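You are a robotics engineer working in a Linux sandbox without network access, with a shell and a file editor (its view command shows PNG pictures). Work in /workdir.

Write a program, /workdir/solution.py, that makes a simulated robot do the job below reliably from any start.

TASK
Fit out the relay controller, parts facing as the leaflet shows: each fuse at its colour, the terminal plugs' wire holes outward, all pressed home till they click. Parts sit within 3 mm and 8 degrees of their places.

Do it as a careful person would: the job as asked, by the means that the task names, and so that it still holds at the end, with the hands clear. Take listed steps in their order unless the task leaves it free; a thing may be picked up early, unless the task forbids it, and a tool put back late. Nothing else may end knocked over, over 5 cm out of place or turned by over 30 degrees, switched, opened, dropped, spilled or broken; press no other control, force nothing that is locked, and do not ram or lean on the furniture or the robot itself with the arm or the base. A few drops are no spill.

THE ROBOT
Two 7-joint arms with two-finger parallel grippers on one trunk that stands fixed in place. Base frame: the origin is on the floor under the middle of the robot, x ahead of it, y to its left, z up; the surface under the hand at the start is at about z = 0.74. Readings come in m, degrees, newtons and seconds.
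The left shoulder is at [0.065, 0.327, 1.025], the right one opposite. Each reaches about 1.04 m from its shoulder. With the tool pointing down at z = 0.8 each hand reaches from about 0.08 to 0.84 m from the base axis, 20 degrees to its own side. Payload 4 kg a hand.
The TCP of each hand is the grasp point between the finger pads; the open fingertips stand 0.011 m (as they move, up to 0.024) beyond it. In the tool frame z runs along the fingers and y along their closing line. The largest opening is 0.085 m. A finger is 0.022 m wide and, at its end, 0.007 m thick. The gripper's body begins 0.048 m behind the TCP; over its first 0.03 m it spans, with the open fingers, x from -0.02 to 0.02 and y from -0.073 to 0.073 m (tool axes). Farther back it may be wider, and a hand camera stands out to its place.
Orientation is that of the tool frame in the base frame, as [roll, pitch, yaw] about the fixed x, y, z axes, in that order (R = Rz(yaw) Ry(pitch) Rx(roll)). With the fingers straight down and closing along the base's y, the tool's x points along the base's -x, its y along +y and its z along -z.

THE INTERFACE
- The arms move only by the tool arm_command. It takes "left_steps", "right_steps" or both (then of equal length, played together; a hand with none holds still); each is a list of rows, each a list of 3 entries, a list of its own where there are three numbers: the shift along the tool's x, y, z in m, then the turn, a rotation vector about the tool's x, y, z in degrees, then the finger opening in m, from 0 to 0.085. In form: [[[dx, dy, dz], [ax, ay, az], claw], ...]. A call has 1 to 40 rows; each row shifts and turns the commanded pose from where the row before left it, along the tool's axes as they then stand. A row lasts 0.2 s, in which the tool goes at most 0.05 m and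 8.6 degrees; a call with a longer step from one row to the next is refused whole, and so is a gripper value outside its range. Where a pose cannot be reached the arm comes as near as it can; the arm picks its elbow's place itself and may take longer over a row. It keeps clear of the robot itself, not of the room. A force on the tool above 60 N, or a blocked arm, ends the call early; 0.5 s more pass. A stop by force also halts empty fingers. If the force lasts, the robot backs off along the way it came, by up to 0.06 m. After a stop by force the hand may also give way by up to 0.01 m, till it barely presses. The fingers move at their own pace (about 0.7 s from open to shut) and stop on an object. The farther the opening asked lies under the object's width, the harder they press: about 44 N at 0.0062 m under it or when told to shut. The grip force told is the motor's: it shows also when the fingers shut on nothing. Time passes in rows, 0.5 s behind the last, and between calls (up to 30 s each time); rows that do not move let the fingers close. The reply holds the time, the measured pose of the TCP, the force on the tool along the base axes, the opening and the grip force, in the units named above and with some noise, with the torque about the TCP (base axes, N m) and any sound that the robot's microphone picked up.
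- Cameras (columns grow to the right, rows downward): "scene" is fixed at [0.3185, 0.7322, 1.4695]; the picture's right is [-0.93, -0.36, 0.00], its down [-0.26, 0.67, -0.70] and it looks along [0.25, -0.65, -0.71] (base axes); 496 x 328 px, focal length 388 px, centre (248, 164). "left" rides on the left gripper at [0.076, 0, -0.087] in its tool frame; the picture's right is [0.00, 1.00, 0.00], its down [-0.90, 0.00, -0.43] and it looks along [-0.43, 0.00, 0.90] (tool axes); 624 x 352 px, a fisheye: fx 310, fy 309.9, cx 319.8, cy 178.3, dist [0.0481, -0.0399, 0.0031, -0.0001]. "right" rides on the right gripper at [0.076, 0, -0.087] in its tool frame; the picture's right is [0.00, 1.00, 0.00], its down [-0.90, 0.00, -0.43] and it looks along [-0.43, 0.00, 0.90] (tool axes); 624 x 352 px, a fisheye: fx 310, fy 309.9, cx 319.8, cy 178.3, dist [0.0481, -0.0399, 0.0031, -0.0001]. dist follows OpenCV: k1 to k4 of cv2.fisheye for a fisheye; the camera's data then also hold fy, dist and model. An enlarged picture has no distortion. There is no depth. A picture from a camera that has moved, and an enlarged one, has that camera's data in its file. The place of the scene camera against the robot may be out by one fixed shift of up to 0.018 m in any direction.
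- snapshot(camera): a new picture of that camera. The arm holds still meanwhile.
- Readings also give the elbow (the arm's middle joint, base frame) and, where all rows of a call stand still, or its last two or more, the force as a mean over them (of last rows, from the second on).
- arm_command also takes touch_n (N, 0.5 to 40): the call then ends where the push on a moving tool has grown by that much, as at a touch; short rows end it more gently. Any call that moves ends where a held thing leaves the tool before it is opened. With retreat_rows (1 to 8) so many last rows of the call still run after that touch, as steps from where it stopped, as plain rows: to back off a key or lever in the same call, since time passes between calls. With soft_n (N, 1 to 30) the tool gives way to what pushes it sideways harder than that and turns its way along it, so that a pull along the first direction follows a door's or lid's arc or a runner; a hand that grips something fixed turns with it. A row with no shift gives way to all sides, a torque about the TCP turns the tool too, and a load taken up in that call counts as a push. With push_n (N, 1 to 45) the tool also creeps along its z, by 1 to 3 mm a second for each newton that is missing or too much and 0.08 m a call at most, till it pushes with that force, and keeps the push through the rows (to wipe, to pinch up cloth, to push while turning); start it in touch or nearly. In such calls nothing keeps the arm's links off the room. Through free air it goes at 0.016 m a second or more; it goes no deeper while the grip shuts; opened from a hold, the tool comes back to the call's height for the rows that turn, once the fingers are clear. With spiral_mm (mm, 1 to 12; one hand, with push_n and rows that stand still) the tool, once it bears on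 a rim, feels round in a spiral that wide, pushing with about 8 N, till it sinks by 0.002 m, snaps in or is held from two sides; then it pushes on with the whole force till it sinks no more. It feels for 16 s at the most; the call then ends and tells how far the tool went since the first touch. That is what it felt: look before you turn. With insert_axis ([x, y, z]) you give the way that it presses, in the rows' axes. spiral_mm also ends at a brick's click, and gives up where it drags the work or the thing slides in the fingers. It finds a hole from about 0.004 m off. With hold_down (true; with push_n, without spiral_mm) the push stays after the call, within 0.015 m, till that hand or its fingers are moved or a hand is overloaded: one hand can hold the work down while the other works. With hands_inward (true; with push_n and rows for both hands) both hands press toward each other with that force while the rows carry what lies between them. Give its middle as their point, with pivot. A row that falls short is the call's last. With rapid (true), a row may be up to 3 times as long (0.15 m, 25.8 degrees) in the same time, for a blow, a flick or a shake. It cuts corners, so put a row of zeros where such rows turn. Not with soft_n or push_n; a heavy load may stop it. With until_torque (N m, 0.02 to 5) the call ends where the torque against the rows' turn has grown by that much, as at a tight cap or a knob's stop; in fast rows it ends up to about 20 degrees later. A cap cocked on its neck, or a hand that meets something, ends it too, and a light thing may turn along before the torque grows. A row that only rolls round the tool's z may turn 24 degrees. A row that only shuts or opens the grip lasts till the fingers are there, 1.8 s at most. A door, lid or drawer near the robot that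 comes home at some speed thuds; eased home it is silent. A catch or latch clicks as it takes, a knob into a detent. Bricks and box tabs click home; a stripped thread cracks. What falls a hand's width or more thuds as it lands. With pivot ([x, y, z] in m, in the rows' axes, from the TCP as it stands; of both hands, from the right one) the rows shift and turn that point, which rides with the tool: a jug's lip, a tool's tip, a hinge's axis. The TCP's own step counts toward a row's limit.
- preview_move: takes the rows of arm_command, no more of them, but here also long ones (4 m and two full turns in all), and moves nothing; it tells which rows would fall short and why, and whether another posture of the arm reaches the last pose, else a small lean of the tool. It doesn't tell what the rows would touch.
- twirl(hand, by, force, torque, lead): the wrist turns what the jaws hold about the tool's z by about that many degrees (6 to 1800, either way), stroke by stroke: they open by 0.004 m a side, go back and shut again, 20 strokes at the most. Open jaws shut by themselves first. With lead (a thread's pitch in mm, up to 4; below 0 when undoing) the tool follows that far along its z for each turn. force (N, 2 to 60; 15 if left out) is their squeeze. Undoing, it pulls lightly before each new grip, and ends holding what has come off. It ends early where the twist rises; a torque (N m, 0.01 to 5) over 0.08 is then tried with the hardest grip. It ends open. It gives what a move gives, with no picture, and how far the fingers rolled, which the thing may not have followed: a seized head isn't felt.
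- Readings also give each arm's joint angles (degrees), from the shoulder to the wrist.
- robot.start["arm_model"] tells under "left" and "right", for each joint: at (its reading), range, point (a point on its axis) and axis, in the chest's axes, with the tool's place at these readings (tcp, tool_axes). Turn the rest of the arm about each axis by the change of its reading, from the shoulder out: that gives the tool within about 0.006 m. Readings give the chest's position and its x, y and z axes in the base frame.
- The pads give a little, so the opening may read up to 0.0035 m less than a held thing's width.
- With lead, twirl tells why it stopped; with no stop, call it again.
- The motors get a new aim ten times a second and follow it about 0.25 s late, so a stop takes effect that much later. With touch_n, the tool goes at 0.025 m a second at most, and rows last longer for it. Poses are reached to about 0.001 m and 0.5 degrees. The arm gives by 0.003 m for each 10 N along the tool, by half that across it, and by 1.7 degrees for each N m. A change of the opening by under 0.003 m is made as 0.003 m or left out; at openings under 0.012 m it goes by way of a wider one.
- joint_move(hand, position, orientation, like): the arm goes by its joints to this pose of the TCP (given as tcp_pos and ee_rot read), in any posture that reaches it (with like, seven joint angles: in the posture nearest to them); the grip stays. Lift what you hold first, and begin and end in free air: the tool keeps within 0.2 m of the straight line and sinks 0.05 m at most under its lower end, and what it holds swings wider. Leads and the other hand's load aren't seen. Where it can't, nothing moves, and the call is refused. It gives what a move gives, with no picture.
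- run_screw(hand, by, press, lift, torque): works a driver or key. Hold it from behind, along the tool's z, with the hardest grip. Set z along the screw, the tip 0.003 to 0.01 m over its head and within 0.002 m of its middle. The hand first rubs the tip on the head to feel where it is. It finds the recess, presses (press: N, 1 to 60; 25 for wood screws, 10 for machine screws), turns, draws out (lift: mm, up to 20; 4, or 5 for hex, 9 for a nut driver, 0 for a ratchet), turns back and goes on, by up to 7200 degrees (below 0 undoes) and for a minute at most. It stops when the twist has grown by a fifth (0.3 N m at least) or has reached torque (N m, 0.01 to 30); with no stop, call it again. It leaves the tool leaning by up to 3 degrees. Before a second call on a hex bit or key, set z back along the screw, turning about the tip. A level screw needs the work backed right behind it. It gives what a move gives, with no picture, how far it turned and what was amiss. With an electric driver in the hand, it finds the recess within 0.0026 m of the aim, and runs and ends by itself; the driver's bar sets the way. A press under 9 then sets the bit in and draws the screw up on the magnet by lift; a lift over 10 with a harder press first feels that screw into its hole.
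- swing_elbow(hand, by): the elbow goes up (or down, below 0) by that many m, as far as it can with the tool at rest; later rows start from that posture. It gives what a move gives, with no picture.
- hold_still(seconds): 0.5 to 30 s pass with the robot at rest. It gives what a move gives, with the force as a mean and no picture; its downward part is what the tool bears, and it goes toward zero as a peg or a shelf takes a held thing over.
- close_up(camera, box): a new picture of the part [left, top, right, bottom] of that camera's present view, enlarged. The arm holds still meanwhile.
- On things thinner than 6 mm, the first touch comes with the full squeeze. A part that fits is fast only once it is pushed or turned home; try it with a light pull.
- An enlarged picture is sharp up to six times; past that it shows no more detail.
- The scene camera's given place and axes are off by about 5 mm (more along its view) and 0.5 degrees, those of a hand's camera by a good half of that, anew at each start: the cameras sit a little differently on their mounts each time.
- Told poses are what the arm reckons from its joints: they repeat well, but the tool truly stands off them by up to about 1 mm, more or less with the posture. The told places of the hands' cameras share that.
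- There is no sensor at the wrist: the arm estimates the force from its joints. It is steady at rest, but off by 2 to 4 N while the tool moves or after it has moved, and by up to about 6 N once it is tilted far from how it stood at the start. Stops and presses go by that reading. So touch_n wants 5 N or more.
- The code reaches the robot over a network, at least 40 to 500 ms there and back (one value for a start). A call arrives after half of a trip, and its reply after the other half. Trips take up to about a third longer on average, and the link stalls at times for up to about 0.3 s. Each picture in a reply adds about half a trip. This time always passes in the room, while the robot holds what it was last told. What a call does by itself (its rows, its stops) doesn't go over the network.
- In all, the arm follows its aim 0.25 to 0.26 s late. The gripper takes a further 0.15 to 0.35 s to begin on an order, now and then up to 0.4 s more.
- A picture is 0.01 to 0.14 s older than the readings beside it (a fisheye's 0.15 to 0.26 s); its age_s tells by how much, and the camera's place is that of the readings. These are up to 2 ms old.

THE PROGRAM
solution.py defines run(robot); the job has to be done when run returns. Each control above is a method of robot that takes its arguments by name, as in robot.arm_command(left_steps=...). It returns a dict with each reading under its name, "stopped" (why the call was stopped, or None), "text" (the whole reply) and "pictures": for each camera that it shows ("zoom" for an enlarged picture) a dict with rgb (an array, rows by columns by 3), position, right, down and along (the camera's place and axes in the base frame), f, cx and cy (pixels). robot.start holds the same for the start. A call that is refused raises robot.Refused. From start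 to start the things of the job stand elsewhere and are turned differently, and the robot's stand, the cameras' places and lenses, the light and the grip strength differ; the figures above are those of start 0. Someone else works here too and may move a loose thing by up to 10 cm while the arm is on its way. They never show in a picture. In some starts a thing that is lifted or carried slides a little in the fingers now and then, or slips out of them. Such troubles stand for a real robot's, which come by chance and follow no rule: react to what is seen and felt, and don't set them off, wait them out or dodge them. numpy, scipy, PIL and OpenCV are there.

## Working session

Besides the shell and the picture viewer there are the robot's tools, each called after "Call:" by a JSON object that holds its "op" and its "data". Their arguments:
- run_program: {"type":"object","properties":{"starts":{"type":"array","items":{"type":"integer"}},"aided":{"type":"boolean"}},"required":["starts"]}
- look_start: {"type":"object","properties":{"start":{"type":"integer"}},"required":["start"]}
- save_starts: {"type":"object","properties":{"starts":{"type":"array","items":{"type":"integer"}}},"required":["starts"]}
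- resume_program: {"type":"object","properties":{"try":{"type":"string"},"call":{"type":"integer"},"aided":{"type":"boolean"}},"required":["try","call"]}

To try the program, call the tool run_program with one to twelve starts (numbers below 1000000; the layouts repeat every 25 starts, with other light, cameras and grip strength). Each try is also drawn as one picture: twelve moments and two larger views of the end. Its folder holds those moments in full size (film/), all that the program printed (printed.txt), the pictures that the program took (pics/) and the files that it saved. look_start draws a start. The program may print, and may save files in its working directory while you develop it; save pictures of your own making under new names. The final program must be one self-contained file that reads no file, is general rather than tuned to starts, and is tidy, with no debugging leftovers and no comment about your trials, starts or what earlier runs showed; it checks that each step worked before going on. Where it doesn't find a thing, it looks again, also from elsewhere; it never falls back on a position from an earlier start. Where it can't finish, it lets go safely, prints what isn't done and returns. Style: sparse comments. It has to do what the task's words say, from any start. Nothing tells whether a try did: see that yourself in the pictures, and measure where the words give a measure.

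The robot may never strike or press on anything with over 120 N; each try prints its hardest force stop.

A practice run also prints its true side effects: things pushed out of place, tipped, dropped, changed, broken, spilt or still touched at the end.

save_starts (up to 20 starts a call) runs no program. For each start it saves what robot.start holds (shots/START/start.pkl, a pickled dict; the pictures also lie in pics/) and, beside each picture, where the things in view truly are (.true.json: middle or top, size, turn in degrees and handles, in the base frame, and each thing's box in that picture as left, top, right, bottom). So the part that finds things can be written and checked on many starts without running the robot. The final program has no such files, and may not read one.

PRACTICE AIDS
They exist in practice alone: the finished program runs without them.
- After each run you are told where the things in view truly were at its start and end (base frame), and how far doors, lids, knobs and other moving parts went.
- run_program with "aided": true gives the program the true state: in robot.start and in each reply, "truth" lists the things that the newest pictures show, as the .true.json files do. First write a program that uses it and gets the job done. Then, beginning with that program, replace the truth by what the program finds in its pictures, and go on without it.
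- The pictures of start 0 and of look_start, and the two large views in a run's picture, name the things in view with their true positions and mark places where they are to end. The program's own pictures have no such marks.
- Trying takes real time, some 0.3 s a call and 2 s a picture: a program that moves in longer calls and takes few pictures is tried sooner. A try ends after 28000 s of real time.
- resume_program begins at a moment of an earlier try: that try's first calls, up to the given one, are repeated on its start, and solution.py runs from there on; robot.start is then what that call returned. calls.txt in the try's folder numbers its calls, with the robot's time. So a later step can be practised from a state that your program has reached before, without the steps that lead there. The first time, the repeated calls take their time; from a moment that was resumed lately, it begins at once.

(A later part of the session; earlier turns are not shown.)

```bash
cd /workdir && cat src/j_arm.py
```

```text
# ---------------------------------------------------------------- the arms

class Trouble(Exception):
    """A step that did not work."""


class Refusal(Trouble):
    """The robot would not make a move."""


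class Slipped(Trouble):
    """The part has left the fingers."""


class BoardMoved(Trouble):
    """The board is not where it was seen."""


class Link:
    """The robot and its latest readings."""

    def __init__(self, robot):
        self.robot, self.readings, self.clicks = robot, robot.start, 0

    def __call__(self, control, **arguments):
        try:
            reply = getattr(self.robot, control)(**arguments)
        except self.robot.Refused as refusal:
            trace("REFUSED", control, refusal)  #DEV
            raise Refusal(f"{control} was refused: {refusal}") from None
        if "left_tcp_pos" in reply:
            self.readings = reply
        self.clicks += any(sound in str(reply.get("heard")) for sound in ("snap", "click"))
        if reply.get("heard"): trace("  heard", reply["heard"])  #DEV
        return reply


# Place in the tool's frame and radius of the balls that enclose the hand.
HAND_BALLS = MM * np.array([(0, 0, 25, 28), (0, 32, 0, 28), (0, -32, 0, 28), (0, 45, -55, 40), (0, -45, -55, 40),
                            (70, 0, -107, 52), (0, 0, -120, 55), (0, 0, -185, 55), (0, 0, -250, 55)])
BALL_RADII = np.r_[HAND_BALLS[:, 3], np.full(6, 0.055)]
# For each newton of a straight push down the arm gives way upward and, by a share of that, away from its shoulder.
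GIVE, SLANT = 0.57 * MM, 0.4


class Arm:
    def __init__(self, link, side):
        self.link, self.side = link, side
        start, picture = link.readings, link.readings["pictures"][side]
        self.kin = Kinematics(start["arm_model"][side], pose(np.array(start["chest axes"]).T, start["chest position"]))
        self.mount = inv(self.pose) @ camera_pose(picture)
        self.matrix = np.array([[picture["f"], 0, picture["cx"]], [0, picture["fy"], picture["cy"]], [0, 0, 1]])
        self.distortion, self.frame = vec(*picture["dist"]), vec(*picture["rgb"].shape[1::-1])
        self.shift, self.gain = None, np.ones(3)
        self.aim, self.bearing, self.claw, self.held = self.pose, False, WIDEST, None
        self.rest = pose(downward(), (0.3, 0.47 * self.kin.side, 1.02))
        self.other, self.leaflet = None, None
        self.dice = np.random.default_rng(0)

    @property
    def pose(self):
        turn, position = (self.link.readings[self.side + key] for key in ("_ee_rot", "_tcp_pos"))
        return pose(Rotation.from_euler("xyz", turn, degrees=True).as_matrix(), position)

    @property
    def joints(self):
        return vec(*self.link.readings[self.side + "_joint angles"])

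    @property
    def opening(self):
        return self.link.readings[self.side + "_gripper_width"]

    def strain(self, T):
        return 0.4 * max(self.kin.cost(T), self.kin.cost(shifted(T, 0.09 * EZ)))

    def call(self, control, **arguments):
        """Tells whether the call was stopped."""
        stopped = self.link(control, **arguments).get("stopped")
        if self.held is not None and self.opening < 2 * MM:
            self.held, self.bearing = None, False
            raise Slipped("the part left the fingers")
        return bool(stopped)

    def play(self, rows, **options):
        return self.call("arm_command", **{self.side + "_steps": [[*row, self.claw] for row in rows]}, **options)

    def grip(self, opening):
        self.claw, self.held = float(min(opening, WIDEST)), None
        self.play([([0, 0, 0], [0, 0, 0])])

    def line(self, *poses, step=0.025, **options):
        """Goes straight through the poses; tells whether it came to the last one unstopped."""
        rows, A = [], self.aim if self.bearing or close(self.aim, self.pose, 1.4 * MM, 1) else self.pose
        for B in poses:
            count = 1 + int(max(np.array(gap(A, B)) / (step, 7)))
            for i in range(count):
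                D = inv(blend(A, B, i / count)) @ blend(A, B, (i + 1) / count)
                rows.append((D[:3, 3].tolist(), np.degrees(rotvec(D[:3, :3])).tolist()))
            A = B
        stopped = any(self.play(rows[i:i + 40], **options) for i in range(0, len(rows), 40))
        self.aim, self.bearing = self.pose if stopped else A, False
        return not stopped and close(self.pose, A, 4 * MM, 3)

    def slide(self, *poses, **options):
        if not self.line(*poses, **options):
            raise Trouble("the hand did not get there")

    def feel(self, T, force, near_enough, step=4 * MM):
        """Goes to the pose or till it touches; a touch far from the pose is tried again, as the reading is rough."""
        if not self.line(T, step=step, touch_n=force) and gap(self.pose, T)[0] > near_enough:
            self.line(T, step=step, touch_n=force + 3)
        return gap(self.pose, T)[0] < near_enough

    def bear(self, force, touch):
        """Bears straight down with about that force where it touched; tells how far it has sunk since the touch."""
        way = (self.pose[2, 3] - touch[2, 3]) * EZ + force * GIVE * (SLANT * level(self.kin.shoulder - touch[:3, 3]) - EZ)
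        self.line(shifted(touch, way), shifted(touch, way), step=2.5 * MM)
        self.bearing = True
        trace("   bear", force, (self.pose[:3, 3] - touch[:3, 3]) / MM, vec(*self.link.readings[self.side + "_force"]))  #DEV
        return touch[2, 3] - self.pose[2, 3]

    def relax(self):
        if self.bearing:
            self.line(self.pose, step=5 * MM)

    def balls(self, q):
        T, points, _ = self.kin.chain(q)
        hand = HAND_BALLS[:, :3] @ T[:, :3, :3].swapaxes(1, 2) + T[:, None, :3, 3]
        fore = np.linspace(points[:, 5], points[:, 3], 5, axis=1)
        return np.hstack([hand, fore, (points[:, 3:4] + points[:, 1:2]) / 2])

    def clearances(self, postures):
        """For each posture, the room to spare over the work, to the back wall, to the other arm and to the leaflet."""
        centres, theirs = self.balls(postures), self.other.balls(self.other.joints[None])[0]
        to_other = (np.linalg.norm(centres[:, :, None] - theirs, axis=3) - BALL_RADII).min(2) - 0.025
        to_leaflet = self.leaflet.query(centres, distance_upper_bound=0.1)[0] - 0.012 if self.leaflet else to_other
        return (np.stack([centres[..., 2] - TABLE - 0.055, 1.02 - centres[..., 0], to_other, to_leaflet], 1) - BALL_RADII).min(2)

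    def passable(self, stops):
        """Whether the joints can go from posture to posture on a tame path that is clear of the room."""
        legs = [np.linspace(a, b, 2 + int(np.abs(a - b).max() / 4)) for a, b in zip(stops, stops[1:])]
        for leg in legs:
            T, J = self.kin.jacobian(leg)
            path = T[:, :3, 3] - T[0, :3, 3]
            along = np.clip(path @ unit(path[-1]), 0, np.linalg.norm(path[-1]))
            if np.linalg.norm(path - np.outer(along, unit(path[-1])), axis=1).max() > 0.18:
                return False
            if path[:, 2].min() < min(path[-1, 2], 0) - 0.04:
                return False
            mobility = np.linalg.svd(J, compute_uv=False)[:, -1]
            if self.held is not None and mobility.min() < min(0.04, 0.95 * mobility[[0, -1]].min()):
                return False
        rooms = self.clearances(np.vstack(legs))
        return (rooms.min(0) > np.minimum(rooms[[0, -1]].min(0), 0) - 4 * MM).all()

    def routes(self, start, goal):
        """Lists of postures between start and goal, the plainest first."""
        def moved(q, up, back):
            T = self.kin.chain(q)[0]
            return self.kin.refine(shifted(T, up * EZ + back * level(self.kin.shoulder - T[:3, 3])), q)
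        yield []
        for up, back in ((0.07, 0.03), (0.14, 0.08), (0.1, 0.18), (0.25, 0.15)):
            yield [moved((start + goal) / 2, up, back)]
            yield [moved(start, up, back), moved(goal, up, back)]
            yield [moved(q, up, back) for q in np.linspace(start, goal, 4)]
        ends = moved(start, 0.1, 0.06), moved(goal, 0.1, 0.06)
        for count, spread in ((1, 12), (2, 12), (1, 25), (2, 25), (3, 20)):
            for _ in range(50):
                vias = np.linspace(start, goal, count + 2)[1:-1] + self.dice.normal(0, spread, 7) * vec(1, 1, 1, 1, 2, 1, 1)
                if np.isfinite(self.kin.strain(vias)).all():
                    yield list(vias)
                    yield [ends[0], *vias, ends[1]]

    def go(self, T, then=()):
        """Goes through free air to that pose, in a posture from which the poses in 'then' can be followed."""
        goal = self.kin.solve(T, self.joints, then)
        if goal is None:
            raise Trouble("out of reach")
        refusals = 0
        for vias in self.routes(self.joints, goal):
            if any(q is None for q in vias) or not self.passable([self.joints, *vias, goal]):
                continue
            if vias: trace("  vias", len(vias))  #DEV
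            try:
                stopped = any(self.jump(T if q is goal else self.kin.chain(q)[0], q) for q in (*vias, goal))
            except Refusal:
                refusals += 1
                if refusals < 12:
                    continue
                raise
            if stopped or not close(self.pose, T, 5 * MM, 3):
                raise Trouble("the arm was held up")
            return
        raise Trouble("no free way")

    def jump(self, T, posture):
        angles = Rotation.from_matrix(T[:3, :3]).as_euler("xyz", degrees=True)
        self.aim = T
        return self.call("joint_move", hand=self.side, position=T[:3, 3].tolist(), orientation=angles.tolist(),
                         like=posture.tolist())

    def rise(self):
        """Lifts the hand clear of the work."""
        if (lack := TABLE + 0.125 - self.pose[2, 3]) > 0.01:
            self.line(shifted(self.pose, lack * EZ))

    def park(self):
        if gap(self.pose, self.rest)[0] > 0.02:
            self.rise()
            self.go(self.rest)

    def open_wide(self):
        if self.claw != WIDEST:
            self.grip(WIDEST)

    def close_up(self, box, wait=True):
        if wait:
            self.call("hold_still", seconds=0.5)
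        picture = self.link("close_up", camera=self.side, box=[int(b) for b in box])["pictures"]["zoom"]
        shift = np.zeros(3) if self.shift is None else self.shift
        return View(picture, shift, self.gain, camera_pose(picture) @ inv(self.mount), self.opening)

    def look(self, point, field):
        """An enlarged picture about that point, that wide."""
        p = apply(inv(self.pose @ self.mount), point)
        uv = cv2.fisheye.projectPoints(p.reshape(1, 1, 3), np.zeros(3), np.zeros(3), self.matrix, self.distortion)[0].ravel()
        half = int(np.clip(field / 2 / np.linalg.norm(p) * self.matrix[0, 0], 52, (self.frame[1] - 2) / 2))
        uv = np.clip(uv, half, self.frame - 1 - half)
        return self.close_up([*(uv - half), *(uv + half)])

    def tiles(self):
        """Two wide pictures of the table; the first ones also serve to set the camera's place and colours right."""
        shots = []
        for opening in (0.04, WIDEST) if self.shift is None else ():
            self.grip(opening)
            shots.append(self.close_up([150, 130, 490, 351]))
        if shots:
            shift, contrast = camera_shift(shots)
            trace("camera", self.side, shift / MM, contrast)  #DEV
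            self.shift = shift if contrast > 0.25 else None
        views = [self.close_up([120, 0, 350, 230], not shots), self.close_up([290, 0, 520, 230], False)]
        if shots:
            gain = PALETTE["mat"][0] / np.median(np.vstack([view.rgb[200::4, ::4].reshape(-1, 3) for view in views]), 0)
            self.gain[:] = gain / gain.mean()
        return views
```

```bash
cd /workdir && cat src/a_head.py src/c_shapes.py src/d_things.py
```

```text
"""Fits fuses, terminal plugs, modules, knob and relays to the relay controller."""
from collections import namedtuple
from contextlib import suppress
from functools import cache, cached_property

import cv2
import numpy as np
from scipy import ndimage
from scipy.optimize import linear_sum_assignment
from scipy.spatial import ConvexHull, KDTree
from scipy.spatial.transform import Rotation

MM = 0.001
HANDS = ("left", "right")
EX, EY, EZ = np.eye(3)
TABLE = 0.74

# Each stuff's colour, how much its brightness varies and how glossy it is.
PALETTE = {
    "mat": ((130, 155, 168), 0.3, 0.0), "grey": ((140, 139, 135), 0.3, 0.0), "black": ((36, 36, 36), 0.5, 0.1),
    "paper": ((200, 192, 175), 0.2, 0.0), "metal": ((175, 175, 172), 0.5, 0.5), "laminate": ((32, 96, 50), 0.3, 0.4),
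    "red": ((160, 42, 36), 0.45, 0.2), "blue": ((45, 78, 150), 0.5, 0.15), "yellow": ((205, 170, 35), 0.45, 0.2),
    "green": ((55, 150, 72), 0.35, 0.2), "orange": ((200, 102, 28), 0.35, 0.2), "purple": ((88, 42, 128), 0.35, 0.2),
    "olive": ((135, 150, 90), 0.3, 0.5), "brass": ((105, 88, 42), 0.45, 0.3),
}
STUFFS = list(PALETTE)


def vec(*v):
    return np.array(v, float)


def unit(v):
    return v / (np.linalg.norm(v, axis=-1, keepdims=True) + 1e-12)


def level(v):
    return unit(v * (EX + EY))


def rot(axis, degrees):
    x, y, z = unit(np.asarray(axis, float))
    k = np.array([[0, -z, y], [z, 0, -x], [-y, x, 0]])
    a = np.radians(degrees)[..., None, None]
    return np.eye(3) + np.sin(a) * k + (1 - np.cos(a)) * (k @ k)


def rotvec(R):
    return Rotation.from_matrix(R).as_rotvec()


def from_rotvec(v):
    return rot(v, np.degrees(np.linalg.norm(v)))


def angle(R):
    return float(np.degrees(np.arccos(np.clip((np.trace(R) - 1) / 2, -1, 1))))


def wrap(degrees):
    return (degrees + 180) % 360 - 180


def heading(v):
    return float(np.degrees(np.arctan2(v[1], v[0])))


def pose(R=None, p=(0, 0, 0)):
    T = np.eye(4)
    if R is not None:
        T[:3, :3] = R
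    T[:3, 3] = p
    return T


def inv(T):
    return pose(T[:3, :3].T, -T[:3, :3].T @ T[:3, 3])


def apply(T, points):
    return np.asarray(points) @ T[:3, :3].T + T[:3, 3]


def shifted(T, by):
    return pose(T[:3, :3], T[:3, 3] + by)


def gap(A, B):
    """Distance and angle between two poses."""
    return float(np.linalg.norm(A[:3, 3] - B[:3, 3])), angle(A[:3, :3].T @ B[:3, :3])


def close(A, B, distance, degrees):
    return bool(np.less(gap(A, B), (distance, degrees)).all())


def blend(A, B, share):
    turn = from_rotvec(share * rotvec(A[:3, :3].T @ B[:3, :3]))
    return pose(A[:3, :3] @ turn, A[:3, 3] + share * (B[:3, 3] - A[:3, 3]))


def toward(a, b):
    """The smallest turn that takes direction a to direction b."""
    axis = np.cross(a, b)
    if np.linalg.norm(axis) < 1e-6:
        axis = np.cross(a, np.eye(3)[np.abs(a).argmin()])
    return rot(axis, np.degrees(np.arccos(np.clip(unit(a) @ unit(b), -1, 1))))


def downward(yaw=0.0, lean=0.0, roll=0.0):
    """Tool axes, fingers down; at yaw 0 the camera is on the robot's side and lean points the fingers ahead."""
    return rot(EZ, yaw) @ rot(EY, -lean) @ rot(EX, roll) @ np.diag([-1.0, 1.0, -1.0])



# ---------------------------------------------------------------- shapes

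def block(stuff, size, z, at=(0, 0), bevel=0.0):
    """A box, or with one number for its size an upright cylinder, in mm; without thickness it is a mark."""
    half = np.broadcast_to(size, 2) / 2
    return stuff, MM * np.array([[*(at - half), z[0]], [*(at + half), z[-1]]]), np.isscalar(size), bevel * MM


def slabs(origins, directions, boxes):
    """Where each ray enters and leaves each box, axis by axis."""
    slope = 1 / np.where(np.abs(directions) < 1e-9, 1e-9, directions)[:, None]
    origins = np.broadcast_to(origins, directions.shape)[:, None]
    a, b = (boxes[:, 0] - origins) * slope, (boxes[:, 1] - origins) * slope
    return np.minimum(a, b), np.maximum(a, b)


def hidden(points, eye, screens):
    """Which points lie behind the screens, each a pose with its boxes."""
    out = np.zeros(len(points), bool)
    for T, boxes in screens:
        local = apply(inv(T), points)
        enter, leave = slabs(local, apply(inv(T), eye) - local, boxes)
        out |= (np.maximum(enter.max(2), 0) < np.minimum(leave.min(2), 1)).any(1)
    return out


def corners(boxes):
    pick = np.array([[i, j, k] for i in (0, 1) for j in (0, 1) for k in (0, 1)])
    return boxes[:, pick, np.arange(3)]


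def spaced(lo, hi, step):
    return np.linspace(lo, hi, 1 + int(np.ceil((hi - lo) / step - 1e-6)))


def grid(*axes):
    return np.stack(np.meshgrid(*axes, indexing="ij"), -1)


def box_skin(box, step):
    """Points all over a box, with their normals."""
    points, normals = [], []
    for k in range(3):
        for side in (0, 1):
            face = grid(*(box[side, i:i + 1] if i == k else spaced(*box[:, i], step) for i in range(3))).reshape(-1, 3)
            points.append(face)
            normals.append(np.tile(np.eye(3)[k] * (2 * side - 1), (len(face), 1)))
    return np.vstack(points), np.vstack(normals)


class Shape:
    """Blocks, with points along their edges."""

    def __init__(self, blocks, spacing=1.0):
        stuffs, self.boxes, self.round, bevels = (np.array(c) for c in zip(*blocks))
        self.stuffs = np.array([STUFFS.index(s) for s in stuffs])
        self.solid = (self.boxes[:, 1] > self.boxes[:, 0]).all(1)
        self.lo, self.hi = self.boxes[:, 0].min(0), self.boxes[:, 1].max(0)
        self.middle, self.reach = (self.lo + self.hi) / 2, np.linalg.norm(self.hi - self.lo) / 2
        sizes = self.boxes[:, 1] - self.boxes[:, 0]
        trim = np.minimum(0.1 * MM + 0.45 * bevels[:, None], sizes / 3) + 0.15 * sizes * np.outer(self.round, EX + EY)
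        self.cores = (self.boxes + np.stack([trim, -trim], 1))[self.solid]
        lines = []
        for box, is_round, bevel in zip(self.boxes, self.round, bevels):
            lines += (self.cylinder_lines if is_round else self.box_lines)(box.mean(0), (box[1] - box[0]) / 2, bevel)
        start, end, n1, n2, bevel, flank = (np.array(c) for c in zip(*lines))
        lengths = np.linalg.norm(end - start, axis=1)
        counts = np.maximum(1, lengths / (spacing * MM)).astype(int)
        line = np.repeat(np.arange(len(counts)), counts)
        share = np.concatenate([(np.arange(n) + 0.75) / (n + 0.5) for n in counts])[:, None]
        points, directions = start[line] + share * (end - start)[line], ((end - start) / lengths[:, None])[line]
        self.edges = points, directions, n1[line], n2[line], bevel[line], flank[line]
        self.skins = {}

    def box_lines(self, centre, half, bevel):
        lines, half = [], half - bevel
        face = (half == 0) * np.sign(centre - self.boxes[0].mean(0))
        for k in np.flatnonzero(half):
            d, a, b = np.roll(np.eye(3), -k, 0)
            for n1, n2 in ((a, b), (-a, -b)) + (() if face.any() else ((a, -b), (-a, b))):
                mid = centre + half * (n1 + n2)
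                lines.append((mid - half * d, mid + half * d, *((face, face) if face.any() else (n1, n2)), bevel, 0))
        return lines

    def cylinder_lines(self, centre, half, bevel):
        lines = [(centre - half * EZ, centre + half * EZ, EX, EX, half[0], s) for s in (1, -1) if half[2]]
        for a in np.linspace(0, 2 * np.pi, int(np.clip(half[0] * 5000, 8, 48)), endpoint=False):
            out = vec(np.cos(a), np.sin(a), 0)
            for up in (EZ, -EZ) if half[2] else (EZ * np.sign(centre - self.boxes[0].mean(0)),):
                mid, along = centre + (half - bevel) * (out + up), np.cross(EZ, out) * 0.2 * MM
                lines.append((mid - along, mid + along, out if half[2] else up, up, bevel, 0))
        return lines

    def outline(self, eye):
        """The edge points that face the eye, their directions, and which are mere creases."""
        p, d, n1, n2, bevel, flank = self.edges
        sight = unit(eye - p)
        c1, c2 = (sight * n1).sum(1), (sight * n2).sum(1)
        across = unit(np.cross(d, sight))
        across *= np.where(flank != 0, flank, np.sign((across * (n1 + n2)).sum(1)))[:, None]
        crease = (np.minimum(c1, c2) > 0) & (flank == 0)
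        p = p + bevel[:, None] * np.where(crease[:, None], (n1 + n2) * 0.7071, across)
        facing = (flank != 0) | np.where(crease, np.minimum(c1, c2) > 0.12, np.maximum(c1, c2) > 0.02)
        i = np.flatnonzero(facing & (np.abs((d * sight).sum(1)) < 0.97))
        i = i[~hidden(p[i], eye, [(np.eye(4), self.cores)])]
        return p[i], d[i], crease[i] & (n1 != n2).any(1)[i]

    def cast(self, origins, directions):
        """How far each ray goes and which stuff it meets; -1 for none."""
        boxes = self.boxes + np.outer(~self.solid, (-2e-5, 2e-5))[:, :, None]
        enter, leave = slabs(origins, directions, boxes)
        for i in np.flatnonzero(self.round):
            o, d = (origins - boxes[i].mean(0))[..., :2], directions[:, :2]
            a, b = (d * d).sum(1) + 1e-12, (o * d).sum(1)
            root = b * b - a * ((o * o).sum(-1) - (np.ptp(boxes[i, :, 0]) / 2) ** 2)
            half = np.where(root > 0, np.sqrt(np.abs(root)), -1.0)
            enter[:, i, :2], leave[:, i, :2] = ((-b - half) / a)[:, None], ((half - b) / a)[:, None]
        way = np.where(enter.max(2) < leave.min(2), enter.max(2), np.inf)
        return way.min(1), np.where(np.isfinite(way.min(1)), self.stuffs[way.argmin(1)], -1)

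    def skin(self, step):
        """Points all over the outside, their normals and their stuffs."""
        if step not in self.skins:
            pieces = []
            for i in np.flatnonzero(self.solid):
                box = self.boxes[i]
                p, n = box_skin(box, step)
                if self.round[i]:
                    out = (p - box.mean(0)) * (EX + EY)
                    p = p - out + unit(out) * np.abs(out).max(1, keepdims=True)
                    n = np.where(n[:, 2:] == 0, unit(out), n)
                outside = self.depth(p + n * 1e-4, self.cores - vec(1, -1)[:, None] * 1e-4) <= 0
                pieces.append((p[outside], n[outside], np.full(outside.sum(), self.stuffs[i])))
            self.skins[step] = [np.concatenate(c) for c in zip(*pieces)]
        return self.skins[step]

    def depth(self, points, boxes=None, sole=0.0):
        """How deep the points lie in a block, counted from its sides or top; below 0 outside."""
        boxes = self.boxes[self.solid] if boxes is None else boxes
        over = points[:, None] - boxes[:, 0]
        over[..., 2] = np.where(over[..., 2] > -sole, np.inf, over[..., 2])
        return np.minimum(over, boxes[:, 1] - points[:, None]).min(2).max(1)


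# ---------------------------------------------------------------- the parts and the furniture

class Kind:
    """A sort of part; its origin is where it rests on its socket, z up.

    A slim one does not stand by itself and is held firmly only by its faces; a keyed one tells its way round by a long side.
    """

    def __init__(self, blocks, turns=(0,), spacing=0.7, slim=False, keyed=False, handles=()):
        self.shape, self.turns = Shape(blocks, spacing), [pose(rot(EZ, a)) for a in turns]
        self.slim, self.keyed, self.handles = slim, keyed, handles
        self.closings = [*(rot(EZ, a)[:, 0] for a in range(0, 180, 30 if self.shape.round[0] else 90)), EZ]
        self.stuffs = np.unique(self.shape.stuffs)
        self.telling = [self.shape.stuffs[0], *(k for k in self.stuffs if STUFFS[k] == "olive")]
        self.cell = self.shape.reach / 9
        self.entry = -self.shape.lo[2] or 10.5 * MM

    @cached_property
    def hull(self):
        points = self.shape.skin(2.5 * MM)[0]
        return points[ConvexHull(points).vertices]

    @cached_property
    def body(self):
        points = self.shape.skin(4 * MM)[0]
        return points[points[:, 2] > -1e-6]

    @cached_property
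    def rests(self):
        """The part's directions that can point up while it lies still."""
        boxes = self.shape.boxes
        centre = np.average(boxes.mean(1), 0, np.prod(boxes[:, 1] - boxes[:, 0], 1))
        ups = [EZ]
        for up in -ConvexHull(self.hull).equations[:, :3]:
            heights = self.hull @ up
            feet = ((self.hull - centre) @ toward(EZ, up))[heights < heights.min() + 0.2 * MM, :2]
            stands = ConvexHull(feet, qhull_options="QJ").equations[:, 2].max() < -0.3 * MM
            if stands and (np.array(ups) @ up).max() < 0.999:
                ups.append(up)
        return np.array(ups)

    @cached_property
    def templates(self):
        """Lines of sight all round, and for each the share of every stuff in a grid of cells."""
        k = np.arange(240) + 0.5
        z, a = 1 - k / 120, k * 2.39996
        sights = np.stack([np.sqrt(1 - z * z) * np.cos(a), np.sqrt(1 - z * z) * np.sin(a), z], 1)
        frames = np.array([toward(EZ, s) for s in sights])
        steps = (np.arange(38) - 18.5) * self.cell / 2
        rays = grid(steps, steps, [-0.1]).reshape(-1, 3)
        met = np.array([self.shape.cast(self.shape.middle + rays @ F.T, np.tile(F[:, 2], (len(rays), 1)))[1] for F in frames])
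        shares = (met.reshape(-1, 19, 2, 19, 2, 1) == self.stuffs).mean((2, 4), dtype=np.float32)
        return frames, shares.reshape(len(frames), -1)

    @cached_property
    def area(self):
        return self.templates[1].sum(1).mean() * self.cell ** 2

    def unrest(self, T):
        """How unlikely the part is to lie that way on a bare table: high, or on its head."""
        def height(up):
            return self.shape.middle @ up - (self.hull @ up).min()
        return 15 * (height(T[2, :3]) - min(map(height, self.rests))) + 0.08 * (T[2, 2] < -0.5)

    def apart(self, A, B):
        """Distance and angle between two poses, alike turns of the part not counted."""
        return (np.linalg.norm(apply(A, self.shape.middle) - apply(B, self.shape.middle)),
                min(gap(A @ S, B)[1] for S in self.turns))


def module(colour, size, *blocks):
    return Kind([block(colour, size, (0, 1.6), bevel=0.2), block("black", (20, 8), (-9, 0)), *blocks],
                handles=[2 + i for i, (_, box, *_) in enumerate(blocks) if np.ptp(box[:, 2]) > 5 * MM])


FUSE_COLOURS = ("red", "blue", "yellow", "green")
PARTS = {f"{c} fuse": Kind([block(c, (18.4, 4.9), (0, 10.3), bevel=0.4), block(c, (19.1, 5.8), (10.3, 12.4), bevel=0.4),
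                            *(block("metal", (5.3, 0.9), (-6.5, 0), (x, 0)) for x in (-4.7, 4.7))], (0, 180), 0.5, slim=True)
         for c in FUSE_COLOURS}
PARTS["plug"] = Kind([block("green", (21.1, 12.5), (0, 14), bevel=0.5), block("green", (19, 7), (-8, 0), bevel=0.4),
                      *(block("metal", 3.6, (14,), (x, 0.4)) for x in (-7.5, -2.5, 2.5, 7.5)),
                      *(block("black", (3.6, 0), (2.6, 8.2), (x, -6.25)) for x in (-7.5, -2.5, 2.5, 7.5))], spacing=0.6, keyed=True)
PARTS["display module"] = module("blue", (48, 30), block("black", (44, 20), (1.6, 9.5), (0, -3), 0.3),
                                 block("olive", (39, 15), (9.5,), (0, -3)), block("metal", (22, 3), (1.6, 5.4), (0, 11), 0.3))
PARTS["control module"] = module("purple", (50, 28), block("metal", (20.2, 20.2), (1.6, 9.4), (-13, 0), 0.3),
                                 block("black", (14, 12), (1.6, 2.8), (12, 0)))
PARTS["radio module"] = module("red", (30, 28), block("metal", (18.2, 20.2), (1.6, 9.6), (-3, 0), 0.3),
                               block("orange", 5, (1.6, 20), (11, 9), 0.3))
PARTS["knob"] = Kind([block("metal", 19, (0, 11), bevel=0.2), block("metal", 18, (11, 15.7), bevel=1),
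                      block("metal", 13, (15.7,)), block("black", 6.5, (0,))], range(0, 360, 15))
PARTS["relay"] = Kind([block("orange", (21, 27), (3, 31), bevel=1), block("black", (21, 26.7), (0, 3), bevel=0.3),
                       *(block("brass", (4.9, 1.3), (-9, 0), (x, y)) for x in (-5.2, 5.2) for y in (-7, 7))], (0, 180))

# The board's origin is the middle of its top; its plugs' side is -y.
COLUMNS = (-98, -57, -16, 25)
MODULE_PLACES = {"display module": (86, 46), "control module": (86, -2), "radio module": (68, -50)}
BOARD_HEIGHT = 12.6 * MM
BOARD = Shape([
    block("laminate", (249.6, 149.6), (-1.6, 0)), block("grey", (283, 160), (-12.6, -9.6)),
    *(block("black", (25, 31), (0, 11), (x, 38), 0.5) for x in COLUMNS),
    *(block("black", (24, 10), (0, 8.5), (x, -10), 0.5) for x in COLUMNS),
    *(block("paper", (22.4, 7.3), (0,), (x, -23)) for x in COLUMNS),
    *(block("green", (25.6, 13.5), (0, 10), (x, -54), 0.3) for x in COLUMNS),
    *(block("laminate", (20.7, 8.8), (10,), (x, -54)) for x in COLUMNS),
    *(block("black", (26.4, 14.5), (0, 10), at, 0.3) for at in MODULE_PLACES.values()),
    block("metal", (13, 13), (0, 5.8), (108, -50)), block("metal", 6, (5.8, 19.5), (108, -50))], 2)
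RACKS = [Shape([block("grey", (196, width), (0, height), bevel=0.3),
                *(block("black", pocket, (height,), (x, 0)) for x in places)], 2)
         for width, height, pocket, places in (
             (29, 11.5, (15.8, 2), (-72, -24, 24, 72)), (33, 13, (20.8, 8.8), (-72, -24, 24, 72)),
             (42.5, 14.5, (17.2, 16), (-72, -24, 24, 72)), (48.6, 13.5, (21.7, 9.9), (-67, 6, 71)))]
LEAFLET = Shape([block("paper", (420, 297), (-2, 0), (0, 148.5))], 4)
LEAFLET_FOOT = Shape([block("paper", (420, 195), (0, 1), (0, 97.5))], 4)
LEAFLET_SLOPE = pose(rot(EX, 60))


def places(colours):
    """Name and pose on the board of every part, in the leaflet's order."""
    rows = [*((f"{c} fuse", x, -10, 8.5) for c, x in zip(colours, COLUMNS)), *(("plug", x, -54, 10) for x in COLUMNS),
            *((name, *at, 10) for name, at in MODULE_PLACES.items()), ("knob", 108, -50, 9), *(("relay", x, 38, 11) for x in COLUMNS)]
    return [(name, pose(p=vec(*at) * MM)) for name, *at in rows]
```

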